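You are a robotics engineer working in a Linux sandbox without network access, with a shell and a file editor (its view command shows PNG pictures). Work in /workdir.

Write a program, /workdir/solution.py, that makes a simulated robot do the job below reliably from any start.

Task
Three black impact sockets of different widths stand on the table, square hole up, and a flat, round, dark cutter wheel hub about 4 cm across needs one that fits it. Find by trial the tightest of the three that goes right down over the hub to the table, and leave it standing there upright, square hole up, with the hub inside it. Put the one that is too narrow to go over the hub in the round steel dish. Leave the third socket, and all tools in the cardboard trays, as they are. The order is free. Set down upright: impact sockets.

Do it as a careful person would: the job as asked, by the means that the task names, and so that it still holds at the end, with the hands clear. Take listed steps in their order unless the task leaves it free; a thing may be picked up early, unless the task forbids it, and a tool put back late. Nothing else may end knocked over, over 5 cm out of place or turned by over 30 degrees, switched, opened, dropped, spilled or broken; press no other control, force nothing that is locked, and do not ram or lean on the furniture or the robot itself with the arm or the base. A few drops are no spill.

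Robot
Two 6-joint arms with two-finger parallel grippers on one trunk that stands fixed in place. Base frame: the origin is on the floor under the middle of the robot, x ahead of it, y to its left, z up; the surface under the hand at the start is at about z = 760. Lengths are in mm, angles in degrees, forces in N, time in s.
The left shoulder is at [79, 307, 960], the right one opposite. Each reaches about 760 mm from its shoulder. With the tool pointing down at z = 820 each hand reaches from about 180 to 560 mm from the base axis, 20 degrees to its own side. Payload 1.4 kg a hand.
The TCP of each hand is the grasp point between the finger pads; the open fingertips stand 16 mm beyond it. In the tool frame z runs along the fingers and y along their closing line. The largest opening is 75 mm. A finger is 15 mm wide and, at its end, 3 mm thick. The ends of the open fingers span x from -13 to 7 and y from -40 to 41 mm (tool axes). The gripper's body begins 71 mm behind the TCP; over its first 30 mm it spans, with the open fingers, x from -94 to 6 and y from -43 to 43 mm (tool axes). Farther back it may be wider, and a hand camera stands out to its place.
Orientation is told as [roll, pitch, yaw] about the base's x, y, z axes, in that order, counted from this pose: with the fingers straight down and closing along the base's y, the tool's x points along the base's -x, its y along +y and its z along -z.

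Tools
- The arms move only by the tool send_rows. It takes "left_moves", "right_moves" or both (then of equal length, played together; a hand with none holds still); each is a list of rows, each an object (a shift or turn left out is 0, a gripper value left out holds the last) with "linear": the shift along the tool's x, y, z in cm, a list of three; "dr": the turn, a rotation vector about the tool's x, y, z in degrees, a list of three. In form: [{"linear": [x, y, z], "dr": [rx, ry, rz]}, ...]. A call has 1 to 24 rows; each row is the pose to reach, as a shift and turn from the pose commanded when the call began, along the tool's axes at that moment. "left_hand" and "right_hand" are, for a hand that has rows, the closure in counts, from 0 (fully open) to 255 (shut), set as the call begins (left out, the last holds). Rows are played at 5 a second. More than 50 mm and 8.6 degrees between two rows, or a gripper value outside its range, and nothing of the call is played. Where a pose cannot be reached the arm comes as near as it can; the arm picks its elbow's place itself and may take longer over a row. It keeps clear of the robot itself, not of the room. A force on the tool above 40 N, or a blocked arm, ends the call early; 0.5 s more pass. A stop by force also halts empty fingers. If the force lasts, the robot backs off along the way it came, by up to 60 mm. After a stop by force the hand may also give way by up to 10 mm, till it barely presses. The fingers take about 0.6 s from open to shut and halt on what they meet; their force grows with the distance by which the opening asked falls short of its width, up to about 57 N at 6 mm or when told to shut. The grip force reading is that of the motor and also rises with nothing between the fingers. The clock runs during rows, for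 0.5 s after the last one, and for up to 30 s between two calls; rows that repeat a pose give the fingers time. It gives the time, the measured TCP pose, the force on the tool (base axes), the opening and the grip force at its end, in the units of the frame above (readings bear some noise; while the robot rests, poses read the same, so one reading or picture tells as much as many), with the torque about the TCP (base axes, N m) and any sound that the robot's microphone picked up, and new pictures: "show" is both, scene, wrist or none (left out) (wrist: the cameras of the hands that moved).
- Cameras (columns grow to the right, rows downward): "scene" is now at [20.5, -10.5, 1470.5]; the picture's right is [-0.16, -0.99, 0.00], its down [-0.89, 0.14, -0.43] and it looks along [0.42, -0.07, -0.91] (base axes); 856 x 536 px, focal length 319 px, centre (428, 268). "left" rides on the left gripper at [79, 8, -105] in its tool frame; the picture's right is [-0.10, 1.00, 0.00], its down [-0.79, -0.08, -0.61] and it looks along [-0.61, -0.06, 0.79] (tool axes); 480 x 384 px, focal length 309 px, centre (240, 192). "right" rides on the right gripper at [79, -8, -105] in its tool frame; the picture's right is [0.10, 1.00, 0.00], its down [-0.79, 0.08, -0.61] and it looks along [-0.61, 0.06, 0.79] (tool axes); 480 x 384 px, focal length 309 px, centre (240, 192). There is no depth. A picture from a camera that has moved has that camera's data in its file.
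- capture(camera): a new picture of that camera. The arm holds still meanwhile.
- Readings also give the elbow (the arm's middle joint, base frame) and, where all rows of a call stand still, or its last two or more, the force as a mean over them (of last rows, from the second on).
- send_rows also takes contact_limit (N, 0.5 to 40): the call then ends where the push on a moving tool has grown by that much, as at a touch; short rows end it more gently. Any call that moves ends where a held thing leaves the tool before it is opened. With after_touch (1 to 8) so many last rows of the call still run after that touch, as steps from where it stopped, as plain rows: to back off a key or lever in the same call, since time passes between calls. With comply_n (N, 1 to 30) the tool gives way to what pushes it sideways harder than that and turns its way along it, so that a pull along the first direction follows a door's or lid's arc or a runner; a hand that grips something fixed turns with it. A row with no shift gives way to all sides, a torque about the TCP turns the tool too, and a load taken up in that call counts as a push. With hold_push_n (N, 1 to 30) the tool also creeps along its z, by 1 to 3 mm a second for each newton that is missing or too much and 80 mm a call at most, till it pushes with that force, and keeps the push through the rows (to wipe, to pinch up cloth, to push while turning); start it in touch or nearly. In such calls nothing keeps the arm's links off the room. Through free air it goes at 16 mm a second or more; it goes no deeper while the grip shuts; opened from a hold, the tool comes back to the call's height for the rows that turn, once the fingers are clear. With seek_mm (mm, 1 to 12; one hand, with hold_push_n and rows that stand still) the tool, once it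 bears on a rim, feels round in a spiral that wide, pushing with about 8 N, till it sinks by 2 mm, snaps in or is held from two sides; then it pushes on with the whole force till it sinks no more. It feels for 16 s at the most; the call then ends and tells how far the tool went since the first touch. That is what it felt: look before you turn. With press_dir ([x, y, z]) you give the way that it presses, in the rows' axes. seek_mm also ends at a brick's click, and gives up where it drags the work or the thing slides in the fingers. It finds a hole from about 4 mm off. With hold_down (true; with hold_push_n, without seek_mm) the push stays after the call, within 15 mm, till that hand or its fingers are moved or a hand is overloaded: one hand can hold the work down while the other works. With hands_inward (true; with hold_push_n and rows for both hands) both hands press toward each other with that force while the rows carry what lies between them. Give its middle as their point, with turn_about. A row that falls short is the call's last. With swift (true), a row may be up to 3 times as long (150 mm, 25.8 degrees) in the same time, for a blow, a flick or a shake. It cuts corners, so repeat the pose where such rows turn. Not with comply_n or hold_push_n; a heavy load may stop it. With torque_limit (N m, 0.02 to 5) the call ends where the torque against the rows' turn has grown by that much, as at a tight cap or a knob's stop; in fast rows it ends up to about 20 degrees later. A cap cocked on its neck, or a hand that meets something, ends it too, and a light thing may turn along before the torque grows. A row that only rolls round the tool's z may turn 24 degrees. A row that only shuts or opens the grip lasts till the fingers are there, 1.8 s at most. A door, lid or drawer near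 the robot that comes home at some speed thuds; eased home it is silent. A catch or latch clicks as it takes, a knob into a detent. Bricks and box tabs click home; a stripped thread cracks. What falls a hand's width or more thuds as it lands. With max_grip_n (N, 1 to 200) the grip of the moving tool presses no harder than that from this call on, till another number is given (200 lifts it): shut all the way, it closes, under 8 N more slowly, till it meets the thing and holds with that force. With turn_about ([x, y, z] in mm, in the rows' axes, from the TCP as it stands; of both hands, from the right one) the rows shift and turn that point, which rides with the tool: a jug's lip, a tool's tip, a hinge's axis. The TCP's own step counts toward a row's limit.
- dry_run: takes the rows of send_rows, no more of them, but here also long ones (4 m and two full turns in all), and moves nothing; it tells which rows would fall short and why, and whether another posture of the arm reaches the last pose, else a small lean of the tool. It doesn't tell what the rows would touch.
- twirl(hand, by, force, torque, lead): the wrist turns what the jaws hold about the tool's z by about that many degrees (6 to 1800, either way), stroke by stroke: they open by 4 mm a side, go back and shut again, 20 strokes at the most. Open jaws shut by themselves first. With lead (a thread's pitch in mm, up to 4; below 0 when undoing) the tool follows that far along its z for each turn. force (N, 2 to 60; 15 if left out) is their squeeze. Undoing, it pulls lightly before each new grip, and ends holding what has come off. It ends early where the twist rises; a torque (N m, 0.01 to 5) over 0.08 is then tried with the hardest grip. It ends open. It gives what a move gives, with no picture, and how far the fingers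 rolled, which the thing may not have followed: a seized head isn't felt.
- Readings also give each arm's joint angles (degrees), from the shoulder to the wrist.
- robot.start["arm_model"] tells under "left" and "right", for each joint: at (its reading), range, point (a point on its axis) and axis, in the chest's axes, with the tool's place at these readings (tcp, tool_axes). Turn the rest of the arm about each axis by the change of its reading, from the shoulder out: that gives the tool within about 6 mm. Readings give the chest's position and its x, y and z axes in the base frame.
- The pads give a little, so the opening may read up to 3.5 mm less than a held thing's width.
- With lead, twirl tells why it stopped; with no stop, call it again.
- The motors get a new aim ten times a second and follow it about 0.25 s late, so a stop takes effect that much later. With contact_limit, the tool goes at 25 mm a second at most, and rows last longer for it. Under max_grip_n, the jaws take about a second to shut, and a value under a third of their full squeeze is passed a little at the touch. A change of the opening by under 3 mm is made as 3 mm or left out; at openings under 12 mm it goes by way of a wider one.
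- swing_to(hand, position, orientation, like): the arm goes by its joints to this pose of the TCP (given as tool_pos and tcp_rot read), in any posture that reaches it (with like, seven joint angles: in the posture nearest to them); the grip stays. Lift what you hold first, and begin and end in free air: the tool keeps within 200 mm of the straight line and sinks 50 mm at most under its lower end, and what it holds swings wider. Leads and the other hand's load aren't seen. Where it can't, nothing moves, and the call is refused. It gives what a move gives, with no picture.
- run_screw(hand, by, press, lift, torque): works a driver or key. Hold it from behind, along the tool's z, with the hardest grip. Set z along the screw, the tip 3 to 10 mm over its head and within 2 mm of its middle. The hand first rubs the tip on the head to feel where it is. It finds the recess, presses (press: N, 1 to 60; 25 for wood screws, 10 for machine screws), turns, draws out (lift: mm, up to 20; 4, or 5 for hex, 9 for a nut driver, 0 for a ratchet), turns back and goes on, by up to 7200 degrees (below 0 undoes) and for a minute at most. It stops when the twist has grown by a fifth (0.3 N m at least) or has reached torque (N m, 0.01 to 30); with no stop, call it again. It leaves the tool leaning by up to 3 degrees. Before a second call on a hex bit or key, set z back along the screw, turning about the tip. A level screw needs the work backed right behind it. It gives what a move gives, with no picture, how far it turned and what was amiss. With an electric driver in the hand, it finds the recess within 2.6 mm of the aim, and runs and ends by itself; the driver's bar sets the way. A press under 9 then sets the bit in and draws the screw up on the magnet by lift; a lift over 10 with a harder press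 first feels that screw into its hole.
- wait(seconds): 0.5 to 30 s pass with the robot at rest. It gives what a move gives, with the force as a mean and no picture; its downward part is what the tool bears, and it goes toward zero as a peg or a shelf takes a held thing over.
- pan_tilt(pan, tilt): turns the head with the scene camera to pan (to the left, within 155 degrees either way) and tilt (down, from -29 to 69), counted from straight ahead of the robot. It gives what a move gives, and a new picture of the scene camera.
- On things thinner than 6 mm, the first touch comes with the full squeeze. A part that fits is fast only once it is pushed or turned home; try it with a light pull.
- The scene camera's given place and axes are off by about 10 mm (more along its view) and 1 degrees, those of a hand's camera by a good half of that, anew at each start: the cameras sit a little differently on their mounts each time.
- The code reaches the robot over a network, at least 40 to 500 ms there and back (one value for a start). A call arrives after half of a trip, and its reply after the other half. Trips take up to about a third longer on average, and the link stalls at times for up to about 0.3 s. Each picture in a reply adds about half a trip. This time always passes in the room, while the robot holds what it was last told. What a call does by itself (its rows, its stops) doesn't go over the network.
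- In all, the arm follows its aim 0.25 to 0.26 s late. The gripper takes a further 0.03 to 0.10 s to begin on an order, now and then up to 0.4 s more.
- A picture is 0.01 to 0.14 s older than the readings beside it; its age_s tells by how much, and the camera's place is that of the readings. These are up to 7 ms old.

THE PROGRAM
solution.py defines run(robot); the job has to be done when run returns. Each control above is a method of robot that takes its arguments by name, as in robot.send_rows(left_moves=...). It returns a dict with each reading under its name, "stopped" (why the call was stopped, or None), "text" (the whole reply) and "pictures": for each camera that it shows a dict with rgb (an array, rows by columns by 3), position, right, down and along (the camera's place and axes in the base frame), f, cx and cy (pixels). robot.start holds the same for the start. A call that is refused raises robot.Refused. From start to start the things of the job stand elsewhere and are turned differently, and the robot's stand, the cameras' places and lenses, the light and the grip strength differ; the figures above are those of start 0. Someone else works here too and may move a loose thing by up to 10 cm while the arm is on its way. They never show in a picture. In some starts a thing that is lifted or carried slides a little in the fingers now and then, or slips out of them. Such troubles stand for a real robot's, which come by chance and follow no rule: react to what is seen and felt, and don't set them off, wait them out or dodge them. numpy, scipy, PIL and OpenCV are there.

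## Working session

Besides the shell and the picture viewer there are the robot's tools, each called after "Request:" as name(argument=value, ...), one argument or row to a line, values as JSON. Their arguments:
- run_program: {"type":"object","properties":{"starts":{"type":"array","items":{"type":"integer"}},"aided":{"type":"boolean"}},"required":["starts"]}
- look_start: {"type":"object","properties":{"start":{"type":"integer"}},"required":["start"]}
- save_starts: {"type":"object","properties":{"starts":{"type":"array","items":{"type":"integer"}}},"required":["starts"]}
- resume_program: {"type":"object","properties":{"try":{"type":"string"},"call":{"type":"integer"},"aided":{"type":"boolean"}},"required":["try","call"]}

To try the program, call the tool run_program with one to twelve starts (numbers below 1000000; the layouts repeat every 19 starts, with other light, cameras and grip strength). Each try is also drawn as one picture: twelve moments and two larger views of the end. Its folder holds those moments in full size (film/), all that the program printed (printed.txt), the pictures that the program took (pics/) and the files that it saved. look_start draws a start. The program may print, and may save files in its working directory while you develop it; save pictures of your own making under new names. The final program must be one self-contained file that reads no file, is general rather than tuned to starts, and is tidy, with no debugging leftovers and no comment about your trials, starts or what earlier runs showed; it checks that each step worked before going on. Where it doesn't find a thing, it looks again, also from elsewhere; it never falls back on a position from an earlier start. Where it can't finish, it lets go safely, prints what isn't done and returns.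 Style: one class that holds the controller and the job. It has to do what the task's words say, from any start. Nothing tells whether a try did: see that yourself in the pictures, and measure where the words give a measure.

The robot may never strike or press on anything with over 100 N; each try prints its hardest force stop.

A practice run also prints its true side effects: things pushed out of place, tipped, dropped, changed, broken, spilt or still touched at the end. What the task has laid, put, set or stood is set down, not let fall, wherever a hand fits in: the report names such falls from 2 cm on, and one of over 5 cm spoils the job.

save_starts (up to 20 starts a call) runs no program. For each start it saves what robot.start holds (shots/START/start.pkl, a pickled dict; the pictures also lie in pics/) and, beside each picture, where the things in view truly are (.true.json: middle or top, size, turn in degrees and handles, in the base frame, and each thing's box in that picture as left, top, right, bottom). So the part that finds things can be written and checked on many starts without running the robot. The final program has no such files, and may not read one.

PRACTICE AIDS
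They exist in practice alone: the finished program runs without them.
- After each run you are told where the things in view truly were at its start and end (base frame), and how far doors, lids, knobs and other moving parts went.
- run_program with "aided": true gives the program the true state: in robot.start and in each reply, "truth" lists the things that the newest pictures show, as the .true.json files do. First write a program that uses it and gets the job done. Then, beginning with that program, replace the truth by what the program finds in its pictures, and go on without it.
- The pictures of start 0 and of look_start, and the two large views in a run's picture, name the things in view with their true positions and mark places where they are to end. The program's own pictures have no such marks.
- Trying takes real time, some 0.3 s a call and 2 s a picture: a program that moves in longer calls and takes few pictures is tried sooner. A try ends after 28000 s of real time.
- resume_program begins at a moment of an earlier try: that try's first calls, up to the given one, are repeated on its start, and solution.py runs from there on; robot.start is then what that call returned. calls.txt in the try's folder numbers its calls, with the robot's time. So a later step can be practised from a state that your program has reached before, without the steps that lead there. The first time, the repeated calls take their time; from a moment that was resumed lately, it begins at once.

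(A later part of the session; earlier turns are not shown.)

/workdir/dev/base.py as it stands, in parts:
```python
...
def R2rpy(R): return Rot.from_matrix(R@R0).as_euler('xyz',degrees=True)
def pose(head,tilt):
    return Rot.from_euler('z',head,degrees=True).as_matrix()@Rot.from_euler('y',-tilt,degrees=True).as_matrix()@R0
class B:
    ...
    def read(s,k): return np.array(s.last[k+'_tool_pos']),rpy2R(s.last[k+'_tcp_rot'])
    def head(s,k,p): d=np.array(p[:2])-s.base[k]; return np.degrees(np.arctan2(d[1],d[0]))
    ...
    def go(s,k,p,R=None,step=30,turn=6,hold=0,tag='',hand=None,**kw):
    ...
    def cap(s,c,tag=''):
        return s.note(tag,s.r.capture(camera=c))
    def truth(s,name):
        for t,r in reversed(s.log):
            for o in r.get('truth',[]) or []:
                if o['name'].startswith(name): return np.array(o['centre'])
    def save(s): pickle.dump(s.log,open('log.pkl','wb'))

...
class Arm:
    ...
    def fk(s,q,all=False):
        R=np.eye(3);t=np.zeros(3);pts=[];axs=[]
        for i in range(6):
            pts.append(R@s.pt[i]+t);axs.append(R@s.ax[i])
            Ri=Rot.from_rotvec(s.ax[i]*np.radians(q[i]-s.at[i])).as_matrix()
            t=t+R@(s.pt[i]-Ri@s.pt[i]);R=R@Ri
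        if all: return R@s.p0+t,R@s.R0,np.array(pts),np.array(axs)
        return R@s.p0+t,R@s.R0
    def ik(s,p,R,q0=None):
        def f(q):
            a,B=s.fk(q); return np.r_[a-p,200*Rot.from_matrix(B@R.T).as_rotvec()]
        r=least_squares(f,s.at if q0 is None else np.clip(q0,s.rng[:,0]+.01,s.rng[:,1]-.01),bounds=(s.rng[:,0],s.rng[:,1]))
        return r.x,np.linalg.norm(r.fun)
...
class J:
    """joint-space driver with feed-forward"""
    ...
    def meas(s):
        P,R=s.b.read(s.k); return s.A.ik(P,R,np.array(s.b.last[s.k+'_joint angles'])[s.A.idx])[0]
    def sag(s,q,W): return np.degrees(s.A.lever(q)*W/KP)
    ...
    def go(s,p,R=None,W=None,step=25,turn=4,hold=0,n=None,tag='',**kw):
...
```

```bash
cd /workdir/runs/006_start8; cut -c1-165 printed.txt | sed 's/F \[.*\] w/w/; s/the commanded.*//'
```

```text
a 3.9 lag 4.3 0.5 err [-1.4 -0.1  4. ] dq [ 0.15 -0.48 -0.06  0.54  0.48  0.36] w 74.9 
b 6.9 lag 2.5 0.3 err [-0.1 -1.3  2.2] dq [ 0.19 -0.11 -0.42  0.63  0.36  0.27] w 74.9 
b 9.3 lag 2.2 0.4 err [-0.1 -1.1  2. ] dq [ 0.19 -0.1  -0.38  0.58  0.44  0.33] w 74.9 
d 11.6 lag 6.9 0.8 err [ 0.4 -1.2  6.8] dq [ 0.14 -0.94  0.76 -0.52  0.3   0.29] w 74.9 
grip 13.5 lag 7.5 0.7 err [ 0.1 -3.7  6.5] dq [ 0.23 -0.66  0.19 -0.13 -0.19  0.23] w 57.3 
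load 16.0 lag 96.2 14.1 err [-3.4 -1.7 -3. ] dq [ 0.2   4.19  1.87  8.04 -0.06  0.34] w 57.3 stopped in row 6 (left hand): the arm was blocked; t
up 18.0 lag 165.2 23.6 err [-17.6   9.1 -76.2] dq [-0.24 12.3  -2.55 13.83 -0.19 -0.28] w 56.9 
in 19.7 lag 142.4 24.2 err [ -7.4   7.1 -55.3] dq [-0.55 10.22 -3.25 17.19 -0.79  1.38] w 56.9 
r600 20.5 lag 142.9 24.2 err [ -8.2   6.  -55.9] dq [-0.45 10.24 -3.14 17.05 -0.88  1.39] w 56.9 
hold 23.3 lag 143.0 24.2 err [ -8.3   6.1 -55.9] dq [-0.45 10.21 -3.09 17.03 -0.89  1.38] w 56.9 
up 24.1 lag 145.8 24.1 err [ -8.6   5.8 -58.8] dq [-0.4  10.35 -2.52 16.24 -0.85  1.41] w 56.9 
up 24.8 lag 149.5 24.4 err [ -9.4   6.1 -62.4] dq [-0.39 10.57 -2.21 16.01 -0.85  1.43] w 56.9 
up 25.6 lag 147.3 24.1 err [ -6.7   5.7 -60.8] dq [-0.52 10.8  -2.78 16.05 -0.96  1.4 ] w 56.9 
dn 26.4 lag 144.0 24.1 err [ -7.3   4.9 -57.3] dq [-0.39 10.54 -3.2  16.73 -0.84  1.42] w 56.9 
dn 27.2 lag 141.0 24.0 err [ -7.2   4.6 -54.3] dq [-0.36 10.33 -3.52 17.15 -0.82  1.44] w 56.9 
dn 28.0 lag 141.4 24.1 err [ -9.    5.9 -54.1] dq [-0.39  9.9  -2.91 17.07 -0.84  1.42] w 56.9 
out 28.8 lag 142.8 24.2 err [-12.4   7.6 -54. ] dq [-0.36  9.12 -1.6  16.56 -0.81  1.44] w 56.9 
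out 29.5 lag 132.2 22.7 err [ -8.8   6.1 -43.5] dq [-0.41  8.41 -1.92 16.12 -0.84  1.43] w 56.9 
out 30.3 lag 132.5 22.6 err [ -9.2   6.5 -43.2] dq [-0.43  8.27 -1.7  15.97 -0.85  1.41] w 56.9 
in 31.1 lag 131.0 22.7 err [ -6.4   4.7 -43.1] dq [-0.41  9.01 -3.07 16.67 -0.84  1.43] w 56.9 
in 31.9 lag 141.7 24.1 err [ -9.2   6.2 -53.8] dq [-0.44  9.82 -2.82 16.98 -0.97  1.39] w 56.9 
in 32.7 lag 144.4 24.3 err [ -9.2   6.2 -57.2] dq [-0.41 10.19 -2.8  16.86 -0.86  1.41] w 56.9 
l 33.5 lag 144.8 24.3 err [-10.8   4.2 -57.5] dq [-0.13 10.15 -2.65 16.75 -0.62  1.65] w 56.9 
l 34.2 lag 144.8 24.5 err [-10.3   4.8 -57.5] dq [-0.21 10.21 -2.81 16.94 -0.54  1.86] w 56.9 
l 35.0 lag 144.8 24.4 err [-10.3   5.  -57.5] dq [-0.19 10.16 -2.67 16.76 -0.4   1.66] w 56.9 
r 35.8 lag 144.2 24.3 err [ -9.4   7.1 -56.8] dq [-0.49 10.03 -2.61 16.83 -0.77  1.48] w 56.9 
r 36.6 lag 144.4 24.3 err [ -8.    8.7 -57.1] dq [-0.75 10.16 -2.76 16.86 -1.09  1.25] w 56.9 
r 37.4 lag 143.7 24.2 err [ -8.6   7.2 -56.4] dq [-0.61 10.08 -2.72 16.8  -1.21  1.28] w 56.9 
slow-30 41.0 lag 132.3 22.9 err [-12.5   7.8 -43.3] dq [-0.43  7.7  -1.09 16.19 -1.04  1.36] w 56.9 
slow30 44.6 lag 148.6 24.2 err [-10.4   7.2 -61.1] dq [-0.49 10.14 -1.69 15.71 -1.09  1.29] w 56.9 
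r630 46.0 lag 140.1 22.9 err [ -9.5   7.1 -48.4] dq [-0.5   8.87 -1.73 15.74 -1.09  1.31] w 56.9 
hold 48.8 lag 139.7 22.9 err [ -9.3   6.9 -48.1] dq [-0.5   8.92 -1.89 15.85 -1.09  1.31] w 56.9 
up 49.6 lag 139.5 22.8 err [ -8.5   6.  -48.3] dq [-0.45  9.07 -1.96 15.57 -1.05  1.34] w 56.9 
up 50.4 lag 139.4 22.8 err [ -7.4   6.  -48.4] dq [-0.51  9.29 -2.32 15.71 -1.1   1.3 ] w 56.9 
up 51.2 lag 138.9 22.9 err [ -6.6   5.4 -48.2] dq [-0.5   9.57 -2.92 16.14 -1.09  1.31] w 56.9 
dn 52.0 lag 134.8 22.8 err [ -6.5   5.1 -44. ] dq [-0.48  9.33 -3.42 16.78 -1.07  1.32] w 56.9 
dn 52.8 lag 132.0 22.7 err [ -6.4   4.6 -41.2] dq [-0.44  9.19 -3.78 17.17 -1.03  1.34] w 56.9 
dn 53.5 lag 132.8 22.8 err [ -7.6   5.5 -41.6] dq [-0.46  8.96 -3.44 17.25 -1.05  1.34] w 56.9 
out 54.3 lag 142.9 23.7 err [-11.1   9.1 -50.2] dq [-0.61  8.92 -1.87 16.56 -1.19  1.26] w 56.9 
out 55.1 lag 139.8 22.8 err [ -9.4   6.6 -47.2] dq [-0.45  8.89 -1.96 15.8  -1.05  1.34] w 56.9 
out 55.9 lag 139.9 22.7 err [ -9.    6.5 -46.8] dq [-0.47  8.99 -2.19 15.86 -1.06  1.32] w 56.9 
in 56.7 lag 140.2 22.9 err [ -6.9   4.8 -48.4] dq [-0.42  9.84 -3.49 16.48 -1.03  1.36] w 56.9 
in 57.4 lag 152.4 24.4 err [ -9.9   6.3 -60.7] dq [-0.4  10.73 -3.17 16.74 -1.02  1.35] w 56.9 
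in 58.2 lag 154.2 24.5 err [ -9.2   6.4 -63.2] dq [-0.46 11.08 -3.31 16.7  -1.07  1.32] w 56.9 
l 59.0 lag 154.5 24.6 err [-10.    4.9 -63.5] dq [-0.22 11.14 -3.34 16.67 -0.67  1.53] w 56.9 
l 59.8 lag 154.6 24.6 err [-11.1   3.3 -63.5] dq [-0.03 11.08 -3.23 16.61 -0.5   1.72] w 56.9 
l 60.6 lag 154.7 24.6 err [-10.5   4.9 -63.6] dq [-0.19 11.04 -3.12 16.54 -0.46  1.81] w 56.9 
r 61.4 lag 154.4 24.6 err [ -9.7   5.8 -63.4] dq [-0.34 11.07 -3.23 16.62 -0.69  1.65] w 56.9 
r 62.1 lag 154.5 24.6 err [ -8.6   8.2 -63.4] dq [-0.62 11.02 -3.14 16.59 -0.95  1.47] w 56.9 
r 62.9 lag 154.1 24.4 err [ -9.2   6.8 -63. ] dq [-0.48 10.96 -3.06 16.48 -1.06  1.23] w 56.9 
slow-30 66.6 lag 145.5 23.5 err [-13.2   8.4 -52.6] dq [-0.4   8.85 -1.26 15.84 -0.98  1.26] w 56.9 
slow30 70.8 lag 208.2 33.1 err [ -36.4   22.1 -110.2] dq [-0.45 12.96 -0.51 20.63 -1.07  1.31] w 56.2 stopped in row 15 (left hand): the arm was 
swing 71.7 lag 76.5 [ 6.5  0.5 12.9] [-0.38  3.21  1.98  6.42 -0.09  0.32] [31. 39. 73. -6. 90. -0.] None
r660 73.1 lag 82.0 12.8 err [ 0.9  3.  12.9] dq [-0.28  2.36  3.18  7.29  0.02  0.29] w 56.2 
hold 75.9 lag 81.7 12.7 err [ 0.9  2.8 13.2] dq [-0.28  2.32  3.27  7.15 -0.07  0.24] w 56.2 
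up 76.7 lag 83.6 13.0 err [ 0.5  2.5 11.2] dq [-0.23  2.55  3.08  7.4  -0.03  0.26] w 56.2 
up 77.5 lag 86.0 13.2 err [-0.1  2.6  8.7] dq [-0.21  2.62  3.37  7.24 -0.01  0.28] w 56.2 
up 78.2 lag 87.7 13.4 err [-0.3  2.5  6.9] dq [-0.19  2.8   3.32  7.32  0.01  0.29] w 56.2 
dn 79.0 lag 83.7 13.4 err [-0.   2.4 11.1] dq [-0.2   2.74  2.46  8.23  0.    0.28] w 56.2 
dn 80.3 lag 147.9 24.6 err [-25.1  17.2 -46.6] dq [-0.22  5.18  3.6  15.85 -0.05  0.3 ] w 56.2 stopped in row 1 (left hand): the arm was blocked;
swing 81.1 lag 110.8 [ -1.1   3.9 -16.5] [-0.31  4.8   3.49  7.23 -0.2   0.24] [31. 47. 59.  1. 90.  0.] None
dn 82.4 lag 166.8 25.6 err [-25.7  17.  -66.5] dq [-0.22  7.1   4.05 14.48 -0.23  0.24] w 56.2 stopped in row 1 (left hand): the arm was blocked;
swing 83.2 lag 109.2 [ -0.4   2.9 -15. ] [-0.22  5.08  2.65  7.81 -0.01  0.24] [31. 47. 59. -0. 90.  0.] None
out 84.5 lag 156.2 24.5 err [-23.1  15.6 -55.8] dq [-0.18  6.34  3.72 14.4  -0.07  0.19] w 56.2 stopped in row 1 (left hand): the arm was blocked;
swing 85.4 lag 114.2 [ -1.4   2.8 -19.5] [-0.13  5.38  2.86  7.72  0.11  0.13] [31. 48. 57.  1. 90.  0.] None
out 86.7 lag 164.1 25.1 err [-24.8  16.6 -63. ] dq [-0.17  6.64  4.45 13.99 -0.04  0.14] w 56.2 stopped in row 1 (left hand): the arm was blocked
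swing 87.5 lag 112.0 [ -1.2   3.1 -16.7] [-0.16  5.11  2.89  7.79  0.1   0.06] [31. 49. 55.  2. 90.  0.] None
out 88.8 lag 162.8 25.1 err [-26.   17.4 -60.6] dq [-0.14  6.05  5.01 14.05  0.08  0.15] w 56.2 stopped in row 1 (left hand): the arm was blocked
swing 89.6 lag 112.2 [ -0.1   2.6 -16.6] [-0.15  5.37  2.54  7.7   0.18  0.17] [31. 51. 52.  3. 90.  0.] None
in 90.4 lag 97.8 14.5 err [ 2.   0.8 -3. ] dq [-0.16  4.79  1.28  8.41 -0.01  0.11] w 56.2 
in 91.2 lag 101.1 15.1 err [ 1.   1.6 -6.6] dq [-0.15  4.95  1.34  8.77  0.1   0.12] w 56.2 
in 92.0 lag 100.0 15.0 err [ 0.6  1.4 -6. ] dq [-0.11  4.78  1.48  8.77  0.13  0.14] w 56.2 
l 93.2 lag 163.9 25.4 err [-25.6  13.3 -64.1] dq [ 0.15  7.36  3.13 14.94  0.16  0.27] w 56.2 stopped in row 1 (left hand): the arm was blocked; t
swing 94.1 lag 105.4 [ -1.6   1.4 -11.1] [-0.02  4.5   3.17  7.36  0.13  0.18] [30. 47. 59. -0. 90. -0.] None
l 94.8 lag 103.8 14.8 err [-3.  -1.5 -9.4] dq [0.32 4.35 3.21 7.27 0.43 0.4 ] w 56.2 
l 96.1 lag 164.4 24.9 err [-27.8  11.6 -64.3] dq [ 0.41  6.69  4.74 13.5   0.57  0.64] w 56.2 stopped in row 1 (left hand): the arm was blocked; 
swing 97.0 lag 108.7 [ -2.4  -1.1 -14.6] [0.25 5.03 2.8  7.5  0.41 0.3 ] [29. 47. 59. -0. 89. -1.] None
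r 98.2 lag 166.8 25.2 err [-25.9  14.  -67. ] dq [ 0.07  7.22  4.18 13.82  0.07  0.16] w 56.2 stopped in row 1 (left hand): the arm was blocked; 
swing 99.0 lag 107.4 [ -1.4  -0.  -13.4] [0.06 5.12 2.27 8.04 0.05 0.1 ] [30. 47. 59. -0. 89. -0.] None
r 100.3 lag 164.7 25.1 err [-23.4  16.1 -65.1] dq [-0.25  7.33  3.59 14.21 -0.21 -0.05] w 56.2 stopped in row 1 (left hand): the arm was blocked
swing 101.2 lag 106.3 [ -0.7   3.3 -11.9] [-0.25  4.75  2.6   8.08 -0.12 -0.1 ] [30. 47. 59. -0. 90. -0.] None
r 102.5 lag 164.6 25.0 err [-24.   16.4 -64.8] dq [-0.21  7.02  4.16 13.85 -0.23 -0.29] w 56.2 stopped in row 1 (left hand): the arm was blocked;
swing 103.3 lag 111.8 [ -0.6   2.9 -17.7] [-0.21  5.3   2.71  7.72 -0.15 -0.28] [31. 47. 59. -0. 90.  0.] None
slow-30 107.4 lag 148.9 24.1 err [-23.8  15.8 -47.4] dq [-0.17  5.73  3.06 15.31 -0.2  -0.25] w 55.8 stopped in row 15 (left hand): the arm was b
swing 108.3 lag 110.4 [ -1.2   2.3 -15.7] [-0.13  5.1   2.89  7.31 -0.1  -0.19] [31. 49. 63. -6. 90.  0.] None
slow30 112.4 lag 164.4 24.5 err [-22.9  15.4 -65.1] dq [-0.19  7.08  4.44 13.01 -0.24 -0.21] w 55.8 stopped in row 15 (left hand): the arm was blo
swing 113.2 lag 107.6 [ -1.    2.3 -13.3] [-0.15  4.67  3.29  7.17 -0.14 -0.14] [31. 47. 59. -0. 90.  0.] None
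r690 114.5 lag 84.9 13.1 err [ 0.7  1.5 13.4] dq [-0.14  2.76  2.77  7.6  -0.03 -0.13] w 55.8 
hold 117.3 lag 84.5 13.1 err [ 0.9  1.5 13.8] dq [-0.18  2.84  2.52  7.77 -0.16 -0.15] w 55.8 
up 118.1 lag 85.0 13.0 err [ 0.9  1.3 13.1] dq [-0.16  2.79  2.86  7.39 -0.15 -0.14] w 55.8 
up 119.4 lag 154.7 24.4 err [-23.3  15.5 -51.5] dq [-0.17  5.5   4.52 14.4  -0.22 -0.19] w 55.8 stopped in row 1 (left hand): the arm was blocke
swing 120.2 lag 114.4 [ -1.1   2.6 -16.7] [-0.17  4.81  3.83  6.98 -0.17 -0.1 ] [31. 57. 38. 11. 90.  0.] None
up 121.5 lag 176.0 25.7 err [-24.2  15.9 -73.7] dq [-0.17  7.18  5.53 13.02 -0.24 -0.13] w 55.8 stopped in row 1 (left hand): the arm was blocked
swing 122.3 lag 113.6 [ -0.4   2.1 -16.2] [-0.14  5.02  3.39  7.12 -0.04 -0.08] [31. 57. 37. 12. 90.  0.] None
dn 123.1 lag 107.0 15.1 err [ 0.3  1.4 -9.5] dq [-0.13  5.05  2.11  7.97 -0.12 -0.13] w 55.8 
dn 123.9 lag 104.7 15.0 err [ 0.6  1.3 -7.1] dq [-0.14  5.09  1.55  8.39 -0.13 -0.14] w 55.8 
dn 125.2 lag 173.3 26.1 err [-25.   16.3 -70. ] dq [-0.13  7.76  3.33 15.04 -0.12 -0.11] w 55.8 stopped in row 1 (left hand): the arm was blocked;
swing 126.0 lag 114.4 [ -0.5   1.6 -16.6] [-0.09  5.39  2.69  7.54  0.   -0.06] [31. 57. 40.  9. 90.  0.] None
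out 126.8 lag 91.7 13.7 err [0.5 0.9 6.8] dq [-0.11  3.45  2.62  7.58 -0.11 -0.06] w 55.8 
out 127.6 lag 81.1 12.7 err [ 1.6  0.8 17.8] dq [-0.13  2.82  2.14  7.71 -0.05 -0.03] w 55.8 
out 128.5 lag 89.2 13.3 err [1.1 0.6 9.8] dq [-0.08  3.36  2.53  7.4   0.01 -0.05] w 55.8 
in 129.2 lag 111.5 15.7 err [ -1.1   1.8 -12.7] dq [-0.1   5.2   2.23  8.24 -0.11 -0.07] w 55.8 
in 130.0 lag 104.6 15.0 err [ 0.2  1.6 -6.3] dq [-0.15  4.83  1.97  8.15 -0.15 -0.09] w 55.8 
in 130.8 lag 106.8 15.2 err [-0.7  1.8 -8.8] dq [-0.13  4.71  2.52  8.   -0.13 -0.08] w 55.8 
l 132.1 lag 173.6 26.0 err [-27.3  14.2 -70.1] dq [ 0.17  7.25  4.4  14.38  0.23  0.16] w 55.8 stopped in row 1 (left hand): the arm was blocked; 
swing 132.9 lag 112.4 [ -0.4  -0.5 -14.9] [0.1  5.43 2.52 7.27 0.26 0.14] [30. 57. 40.  9. 90. -0.] None
l 134.2 lag 176.6 25.9 err [-27.2  11.1 -73.7] dq [ 0.4   7.95  3.93 14.05  0.34  0.31] w 55.8 stopped in row 1 (left hand): the arm was blocked; 
swing 135.0 lag 111.0 [ -2.7  -0.6 -13. ] [0.22 5.16 2.25 8.31 0.35 0.29] [30. 57. 40.  9. 89. -0.] None
l 135.8 lag 106.0 15.1 err [-2.  -1.9 -8.1] dq [0.31 4.95 1.98 8.19 0.54 0.39] w 55.8 
r 136.6 lag 106.0 15.1 err [-0.8 -0.1 -8.2] dq [0.08 5.01 1.88 8.24 0.23 0.22] w 55.8 
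r 137.9 lag 174.2 26.1 err [-25.2  16.6 -70.9] dq [-0.2   7.68  3.69 14.76 -0.2   0.05] w 55.8 stopped in row 1 (left hand): the arm was blocked;
swing 138.7 lag 116.5 [ -0.5   2.1 -18.7] [-0.16  5.85  2.    8.18 -0.07  0.05] [30. 57. 40.  9. 90. -0.] None
r 140.0 lag 169.1 25.2 err [-21.8  14.7 -66.7] dq [-0.22  7.98  2.69 14.56 -0.38 -0.16] w 55.8 stopped in row 1 (left hand): the arm was blocked
swing 140.8 lag 107.3 [-0.3  2.9 -9.3] [-0.2   4.62  2.81  7.8  -0.02 -0.01] [31. 57. 40.  9. 90.  0.] None
slow-30 144.5 lag 96.9 14.4 err [1.  1.7 1.9] dq [-0.18  4.22  1.6   8.6  -0.09 -0.05] w 55.8 
slow30 148.7 lag 166.4 25.1 err [-23.3  15.4 -63.4] dq [-0.16  7.    3.9  14.23 -0.16 -0.05] w 55.8 stopped in row 15 (left hand): the arm was bl
swing 149.5 lag 113.2 [ -0.9   2.4 -15.3] [-0.15  5.04  3.07  7.51 -0.06 -0.04] [31. 57. 40.  9. 90.  0.] None
```

```bash
cd /workdir/runs; python3 -c "
from PIL import Image
import numpy as np
def cr(f,box,s,g=0.55):
    a=np.array(Image.open(f).convert('RGB').crop(box))/255.
    return Image.fromarray((255*a**g).astype('uint8')).resize((int((box[2]-box[0])*s),int((box[3]-box[1])*s)),Image.BICUBIC)
W=Image.new('RGB',(1800,1300))
W.paste(cr('003_start2/pics/042_left.png',(130,70,330,270),4.4),(0,0))
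W.paste(cr('003_start2/pics/047_left.png',(140,10,260,110),7),(900,0))
W.paste(cr('003_start0/pics/042_left.png',(0,70,120,220),3.8),(900,710))
W.paste(cr('003_start0/pics/041_left.png',(0,50,120,200),3.8),(1350,710))
W.paste(cr('002_start0/pics/008_right.png',(0,0,220,110),3.8,0.9),(0,882))
W.save('/tmp/z.png')"
```

```text
(no output)
```

View /tmp/z.png

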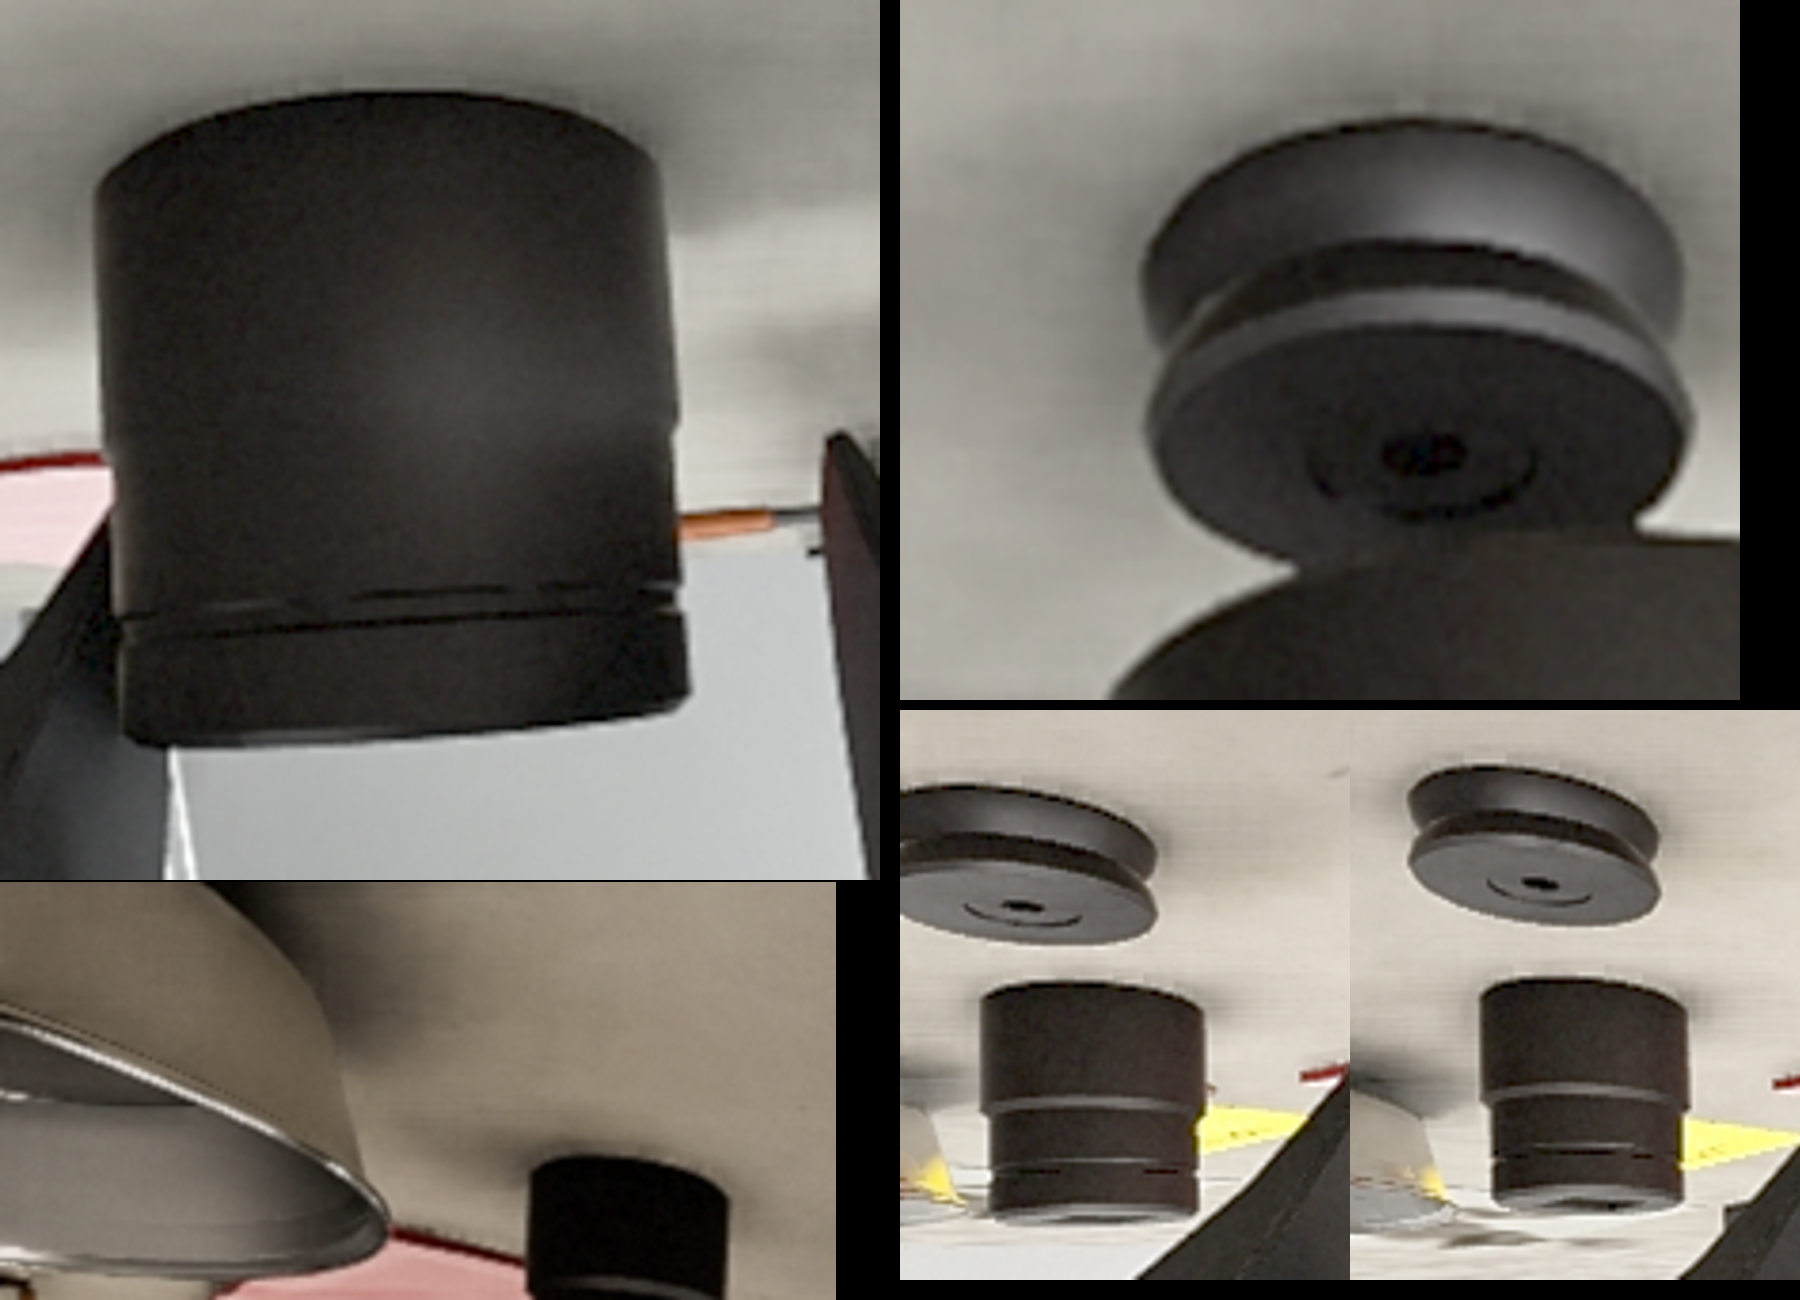

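```bash
cd /workdir/dev; cat >> base.py <<'EOF'
def _swing(s,p=None,R=None,W=None,step=15,tag='',dq=None):
    p0,R0_=s.des; R=R0_ if R is None else R; W=s.W if W is None else W; p=p0 if p is None else np.array(p,float)
    w=Rot.from_matrix(R@R0_.T).as_rotvec()
    n=int(max(1,np.ceil(np.linalg.norm(p-p0)/step),np.ceil(np.degrees(np.linalg.norm(w))/4),np.ceil(abs(W-s.W)/2.2)))
    W0=s.W
    for f in np.arange(1,n+1)/n:
        s.des=(p0+(p-p0)*f,Rot.from_rotvec(w*f).as_matrix()@R0_); s.W=W0+(W-W0)*f
        s.q,e=s.A.ik(*s.des,s.q)
        r=s.jump(s.q-s.sag(s.q,s.W),tag)
    return r
def _jump(s,qc,tag):
    cp,cR=s.A.fk(qc); b=s.b; t0=b.last['t']
    r=b.r.swing_to(hand=s.k,position=list(map(float,cp)),orientation=list(map(float,R2rpy(cR))),like=list(map(float,np.insert(qc,2,0))))
    b.last=r; b.log.append((tag,r)); b.cmd[s.k]=(cp,cR); P,RR=b.read(s.k); qm=s.meas(); s.qc=qc
    print(tag,'dt %.1f'%(r['t']-t0),'lag %.1f'%np.linalg.norm(P-cp),'err',(P-s.des[0]).round(1),'dq',(qm-qc).round(2),'F',r[s.k+'_contact_force'],'w',r[s.k+'_gripper_width'],r['stopped'] or '')
    s.rec.append((tag,np.array([qc]),qm,r['stopped'],s.W,s.des))
    return r
J.swing=_swing; J.jump=_jump
def _cap(s,c,tag=''):
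    r=dict(s.last); x=s.r.capture(camera=c); r['pictures']=x['pictures']; r['truth']=x.get('truth'); s.log.append((tag,r)); return r
B.cap=_cap
EOF
cat > e5.py <<'EOF'
def run(robot):
    b=B(robot); np.set_printoptions(suppress=True,linewidth=200)
    js={k:J(b,k) for k in('left','right')}
    def park(k):
        sg=1 if k=='left' else -1; j=js[k]
        j.go(j.des[0]+[0,0,max(0,1000-j.des[0][2])],tag='rise')
        j.go([330,sg*440,1040],pose(sg*27,10),step=45,turn=7,tag='park')
    def tilt(k,*ps):
        d=max(np.linalg.norm(p[:2]-b.base[k]) for p in ps)
        return float(np.interp(d,[560,640,700],[38,47,57]))
    def pick(k,name,T,W):
        j=js[k]; c=b.truth(name)
        for it in range(4):
            h=b.head(k,c); R=pose(h,T); z=R[:,2]; u=z*[1,1,0]/np.hypot(*z[:2])
            g=np.array([c[0],c[1],800.])
            if it==0: j.go(g-u*120+[0,0,110],R,tag=name+'_far',show='wrist')
            j.go(g-u*80+[0,0,50],R,tag=name+'_mid',hold=6,show='wrist'); c0=c; c=b.truth(name)
            if np.linalg.norm(c-c0)<3: break
        j.go(g-u*35+[0,0,25],R,step=12,tag=name+'_near',show='wrist')
        j.go(g,R,step=10,tag=name+'_at',show='wrist')
        r=j.go(g,R,hand=255,hold=3,tag=name+'_grip',show='wrist')
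        j.swing(g+[0,0,5],W=W,tag='load'); j.swing(g+[0,0,55],tag='lift'); b.cap(k,name+'_lifted')
        return g
    def hover(k,name,T):
        j=js[k]; hub=b.truth('cutter'); t=np.array([hub[0],hub[1],800.])
        j.swing(t+[0,0,60],pose(b.head(k,hub),T),step=25,tag='carry'); b.cap(k,name+'_h60'); b.cap('scene',name+'_h60')
        for h in(45,35,25):
            j.swing(t+[0,0,h],step=6,tag='down'); b.cap(k,name+f'_h{h}')
        return t
    try:
        for k in js: park(k)
        r=robot.pan_tilt(pan=0,tilt=55); b.last=r; b.log.append(('survey',r))
        k='right'; j=js[k]; T=tilt(k,b.truth('loose'),b.truth('cutter'),b.truth('steel parts'))
        pick(k,'loose',T,5.5); t=hover(k,'loose',T)
        j.swing(t+[0,0,10],W=1,step=6,tag='rest'); b.cap(k,'loose_rest')
        j.swing(t+[0,0,30],W=5.5,tag='up'); j.swing(t+[0,0,70],tag='up')
        d=b.truth('steel parts'); t=np.array([d[0],d[1],800.]); R=pose(b.head(k,d),T)
        j.swing((t+j.des[0])/2*[1,1,0]+[0,0,870],step=30,tag='carry'); b.cap(k,'dish_mid')
        j.swing(t+[0,0,70],R,step=30,tag='carry'); b.cap(k,'dish_h70'); b.cap('scene','dish_h70')
        j.swing(t+[0,0,35],step=10,tag='down'); b.cap(k,'dish_h35')
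        j.swing(t+[0,0,0],step=5,tag='down')
        j.swing(b.read(k)[0],W=0,tag='unload'); b.cap(k,'dish_rest')
        j.go(j.des[0],hand=0,hold=3,tag='open',show='wrist')
        j.go(j.des[0]+[0,0,80],tag='away',show='wrist')
        park(k); b.cap('scene','after1')
        k='left'; j=js[k]; T=tilt(k,b.truth('large'),b.truth('cutter'))
        pick(k,'large',T,8.4); t=hover(k,'large',T)
        q=j.qc.copy()
        for i,a in ((3,.15),(4,.15),(5,.3),(0,.06)):
            for sg in [1]*8+[-1]*12+[1]*4:
                q[i]+=sg*a; j.jump(q.copy(),f'j{i}')
        j.swing(t+[0,0,10],W=1,step=6,tag='rest'); b.cap(k,'large_rest')
        j.swing(b.read(k)[0],W=0,tag='unload')
        j.go(j.des[0],hand=0,hold=3,tag='open',show='wrist')
        j.go(j.des[0]+[0,0,80],tag='away',show='wrist')
        park(k); b.cap('scene','after2')
    finally:
        b.save(); pickle.dump({k:j.rec for k,j in js.items()},open('rec.pkl','wb'))
EOF
cat base.py e5.py > ../solution.py
```

```text
(no output)
```

Request:
run_program(
  starts=[8,4],
  aided=true,
)

```text
start 8: the program ran to its end; ended at 188 s after 222 calls; force stops 0; side effects: socket large tipped; picture: runs/007_start8/film.png
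truly, at the start (base frame, mm): large impact socket middle [690.0, 70.0, 788.0], turned -90.0 degrees; cutter wheel hub middle [650.0, -50.0, 767.0], turned -90.0 degrees; loose impact socket middle [710.0, -150.0, 788.0], turned -90.0 degrees; dish top [660.0, -300.0, 774.0], turned -90.0 degrees; giant impact socket middle [650.0, 220.0, 802.0], turned -90.0 degrees; steel parts dish middle [660.0, -300.0, 781.0], turned -90.0 degrees
truly, at the end (base frame, mm): large impact socket middle [794.0, 5.0, 790.0], turned -128.0 degrees; cutter wheel hub middle [650.0, -50.0, 767.0], turned -90.0 degrees; loose impact socket middle [640.0, -129.0, 788.0], turned -89.0 degrees; dish top [660.0, -300.0, 774.0], turned -90.0 degrees; giant impact socket middle [650.0, 220.0, 802.0], turned -90.0 degrees; steel flat bar middle [600.0, -620.0, 764.0], turned -90.0 degrees; vice screw bar middle [451.0, -810.0, 806.0], turned to 0.0 degrees (shut 0.0, open 200.0); steel parts dish middle [660.0, -300.0, 781.0], turned -90.0 degrees
truly, parts that move: vice screw bar turns from 0 (shut) to 200 (open) degrees: 0 at the start, 0 to 0 on the way, 0 at the end; pliers handle turns from 0 (shut) to 32 (open) degrees: 1.2 at the start, 1.2 to 1.2 on the way, 1.2 at the end; cash box key turns from 0 (shut) to 90 (open) degrees: 0 at the start, 0 to 0 on the way, 0 at the end
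 91. ] dq [-0.11 -0.32  0.45 -0.31 -0.26 -0.14] F [0.1, 0.5, -0.8] w 0.0 
j0 dt 0.7 lag 1.4 err [ 27.2 -18.4  91. ] dq [-0.08 -0.31  0.43 -0.3  -0.3  -0.16] F [0.1, 0.2, 0.3] w 0.0 
j0 dt 0.8 lag 1.7 err [ 28.2 -16.9  90.7] dq [-0.15 -0.26  0.4  -0.32 -0.23 -0.13] F [0.5, -0.7, -0.6] w 0.0 
j0 dt 0.8 lag 1.3 err [ 27.7 -18.   90.8] dq [ 0.   -0.2   0.27 -0.24 -0.24 -0.13] F [0.2, -0.2, 0.5] w 0.0 
j0 dt 0.8 lag 1.8 err [ 28.3 -17.   91.4] dq [-0.03 -0.22  0.17 -0.13 -0.23 -0.13] F [8.2, -3.9, 0.3] w 0.0 
j0 dt 0.8 lag 2.3 err [ 28.  -17.5  91.3] dq [ 0.14 -0.22  0.19 -0.15  0.08 -0.09] F [10.9, -6.6, 1.1] w 0.0 
j0 dt 0.7 lag 1.3 err [ 28.5 -16.4  90.4] dq [ 0.09 -0.16  0.19 -0.11 -0.03 -0.13] F [-6.9, 4.7, 0.1] w 0.0 
j0 dt 0.8 lag 1.8 err [ 28.7 -16.1  90.7] dq [ 0.13 -0.25  0.38 -0.31  0.05 -0.1 ] F [-1.7, 1.0, 0.1] w 0.0 
j0 dt 0.8 lag 2.3 err [ 28.9 -15.9  90.9] dq [ 0.17 -0.22  0.29 -0.24  0.02 -0.11] F [2.7, -1.7, 0.2] w 0.0 
j0 dt 0.8 lag 2.4 err [ 28.6 -16.4  91.3] dq [ 0.16 -0.24  0.23 -0.17  0.08 -0.09] F [10.4, -8.0, 1.0] w 0.0 
j0 dt 0.7 lag 1.4 err [ 28.7 -16.2  90.8] dq [ 0.08 -0.23  0.32 -0.27  0.06 -0.1 ] F [3.7, -2.0, 0.8] w 0.0 
j0 dt 0.8 lag 1.4 err [ 28.3 -16.8  90.8] dq [ 0.07 -0.25  0.35 -0.28  0.01 -0.12] F [0.8, -1.5, 0.2] w 0.0 
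j0 dt 0.8 lag 1.1 err [ 28.3 -17.   90.7] dq [ 0.   -0.2   0.28 -0.26 -0.09 -0.16] F [0.8, 1.0, 0.5] w 0.0 
rest dt 0.8 lag 13.4 err [ 25.1 -15.2  82.5] dq [ 0.03 -0.84 -0.4   0.02  0.02 -0.08] F [-10.2, 6.1, 0.8] w 0.0 
rest dt 0.8 lag 13.9 err [ 20.2 -12.7  62.6] dq [ 0.04 -0.81 -0.37 -0.29 -0.06 -0.08] F [1.8, -0.9, 2.0] w 0.0 
rest dt 0.8 lag 12.0 err [13.2 -8.6 41.1] dq [ 0.05 -1.1   0.53 -0.84 -0.05 -0.09] F [4.9, -2.3, 1.5] w 0.0 
rest dt 0.8 lag 12.3 err [ 7.1 -5.5 21.8] dq [ 0.09 -0.79 -0.   -0.75 -0.03 -0.02] F [2.4, -1.2, 1.4] w 0.0 
unload dt 0.9 lag 7.0 err [ 2.4 -1.8 12.1] dq [-0.02 -1.12  1.15 -0.77 -0.22 -0.08] F [-8.9, 6.4, 1.5] w 0.0 
unload dt 0.9 lag 7.0 err [ 0.5 -1.3  6.9] dq [ 0.05 -1.05  1.11 -0.89 -0.12 -0.15] F [-15.3, 8.7, 1.1] w 0.0 
open 181.3 lag 6.3 0.7 err [ 1.2 -1.1  6.1] dq [-0.   -0.59  0.28 -0.43 -0.12 -0.01] F [-0.8, 0.8, 0.9] w 74.5 
away 182.9 lag 2.3 0.3 err [-2.   1.1  1.8] dq [-0.04 -3.59  6.94 -3.58 -0.24 -0.1 ] F [-5.1, 3.1, 1.1] w 74.5 
rise 184.3 lag 11.6 0.7 err [ -9.8   6.8 -16.9] dq [-0.11  3.78 -5.47  2.34 -0.19 -0.12] F [0.1, -0.4, -1.2] w 74.5 
park 187.8 lag 2.1 0.7 err [ 1.3 -1.1  1.3] dq [ 0.12 -0.36  0.11 -0.35 -0.25  0.31] F [0.9, -0.1, 1.6] w 74.5

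start 4: the program ran to its end; ended at 193 s after 220 calls; force stops 0; side effects: none; picture: runs/007_start4/film.png
truly, at the start (base frame, mm): large impact socket middle [540.0, 120.0, 788.0], turned -90.0 degrees; cutter wheel hub middle [500.0, 0.0, 767.0], turned -90.0 degrees; loose impact socket middle [560.0, -100.0, 788.0], turned -90.0 degrees; dish top [510.0, -250.0, 774.0], turned -90.0 degrees; giant impact socket middle [500.0, 270.0, 802.0], turned -90.0 degrees; steel parts dish middle [510.0, -250.0, 781.0], turned -90.0 degrees; coin middle [630.0, -190.0, 761.0], turned -90.0 degrees; lot ticket middle [680.0, -280.0, 760.0], turned -90.0 degrees; steel flat bar middle [450.0, -570.0, 764.0], turned -90.0 degrees
truly, at the end (base frame, mm): large impact socket middle [510.0, -3.0, 788.0], turned -111.0 degrees; loose impact socket middle [519.0, -250.0, 802.0], turned -107.0 degrees; dish top [510.0, -250.0, 774.0], turned -90.0 degrees; giant impact socket middle [500.0, 270.0, 802.0], turned -90.0 degrees; steel flat bar middle [450.0, -570.0, 764.0], turned -90.0 degrees; steel parts dish middle [510.0, -250.0, 781.0], turned -90.0 degrees; vice jaw middle [375.0, -760.0, 830.0], slid to 0.0 (shut 0.0, open 80.0); vice screw bar middle [301.0, -760.0, 806.0], turned to 0.0 degrees (shut 0.0, open 200.0)
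truly, parts that move: vice jaw slides from 0 (shut) to 80 (open) mm: 0 at the start, 0 to 0 on the way, 0 at the end; vice screw bar turns from 0 (shut) to 200 (open) degrees: 0 at the start, 0 to 0 on the way, 0 at the end; pliers handle turns from 0 (shut) to 32 (open) degrees: 1.2 at the start, 1.2 to 1.2 on the way, 1.2 at the end; cash box key turns from 0 (shut) to 90 (open) degrees: 0 at the start, 0 to 0 on the way, 0 at the end
8] dq [-0.14  2.34  1.77  5.25 -0.26 -0.2 ] F [-0.1, -1.3, -6.5] w 58.0 
j0 dt 0.8 lag 55.6 err [-0.8 -2.1  6.7] dq [-0.07  2.34  1.78  5.23 -0.25 -0.19] F [-1.4, 1.2, -6.8] w 58.0 
j0 dt 0.8 lag 55.8 err [-0.8 -1.4  6.7] dq [-0.06  2.26  1.92  5.17 -0.22 -0.15] F [-1.0, -0.4, -6.7] w 58.0 
j0 dt 0.9 lag 55.8 err [-0.7 -1.4  6.7] dq [-0.01  2.28  1.9   5.18 -0.23 -0.16] F [-1.4, 1.0, -6.7] w 58.0 
j0 dt 0.8 lag 55.9 err [-0.5 -1.   6.6] dq [-0.01  2.28  1.92  5.15 -0.26 -0.2 ] F [-1.3, 1.1, -7.4] w 58.0 
j0 dt 0.8 lag 55.9 err [-0.4 -0.9  6.6] dq [ 0.05  2.28  1.92  5.16 -0.2  -0.13] F [-0.6, 0.8, -6.3] w 58.0 
j0 dt 0.8 lag 54.6 err [ 0.8 -1.2  7.3] dq [ 0.07  2.28  1.9   4.88 -0.16 -0.08] F [1.0, -0.3, -6.4] w 58.0 
j0 dt 0.8 lag 55.3 err [ 0.5 -0.7  6.9] dq [ 0.09  2.32  1.82  5.11 -0.25 -0.19] F [-2.4, 0.7, -6.5] w 58.0 
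j0 dt 0.8 lag 55.3 err [ 0.6 -0.5  6.9] dq [ 0.14  2.32  1.83  5.11 -0.2  -0.12] F [-3.0, 1.8, -7.3] w 58.0 
j0 dt 0.9 lag 55.6 err [ 0.9 -0.   6.6] dq [ 0.18  2.34  1.86  5.05 -0.05 -0.06] F [-6.4, 4.6, -6.6] w 58.0 
j0 dt 0.8 lag 55.3 err [ 0.8 -0.2  6.9] dq [ 0.13  2.32  1.83  5.11 -0.1  -0.13] F [-2.5, 1.4, -7.3] w 58.0 
j0 dt 0.8 lag 55.3 err [ 0.9 -0.1  6.9] dq [ 0.07  2.32  1.82  5.11 -0.04 -0.05] F [0.1, -0.5, -7.2] w 58.0 
j0 dt 0.8 lag 55.6 err [ 0.3 -0.9  6.5] dq [ 0.11  2.35  1.87  5.03 -0.04 -0.05] F [-3.7, 2.9, -6.9] w 58.0 
j0 dt 0.8 lag 55.5 err [ 0.1 -1.2  6.6] dq [ 0.08  2.34  1.86  5.05 -0.08 -0.1 ] F [-2.9, 2.2, -7.3] w 58.0 
rest dt 0.9 lag 46.5 err [-2.8  0.7  3.6] dq [ 0.08  1.76  1.53  4.73 -0.14 -0.19] F [5.0, -3.2, -6.0] w 58.0 
rest dt 0.8 lag 37.5 err [-4.5  3.1  0.2] dq [-0.01  1.39  0.98  4.42 -0.01 -0.01] F [0.3, -0.7, -4.4] w 58.0 
rest dt 0.8 lag 21.9 err [-4.3  2.3  3. ] dq [ 0.03  0.42  0.44  3.61 -0.11 -0.14] F [0.7, -0.8, 0.3] w 58.0 
rest dt 0.8 lag 8.9 err [-4.2  1.8  5.9] dq [ 0.11 -0.62 -0.01  2.78  0.04 -0.08] F [-1.8, 2.1, 2.4] w 58.0 
unload dt 1.0 lag 0.5 err [-0.4  0.1  0.2] dq [ 0.04  0.16 -0.6   0.94  0.04 -0.21] F [3.6, -2.4, 1.4] w 58.0 
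open 186.9 lag 1.6 0.6 err [-1.2  0.  -1. ] dq [-0.02  0.18 -0.31  0.64 -0.34 -0.18] F [2.3, -1.6, -0.1] w 75.0 
away 188.3 lag 10.7 1.0 err [ -2.4   0.2 -10.4] dq [ 0.07  0.83  0.69 -0.62 -0.25 -0.2 ] F [-0.4, 0.0, -3.4] w 75.0 
rise 190.1 lag 5.1 0.5 err [ 0.4 -0.9 -5. ] dq [-0.02  0.39  0.39 -0.48 -0.3  -0.26] F [-3.4, 3.0, -3.8] w 75.0 
park 192.9 lag 3.9 0.4 err [ 0.9 -3.6 -1.2] dq [ 0.54 -0.56  0.93 -0.67 -0.09  0.63] F [-5.1, -4.8, -5.6] w 75.0
```

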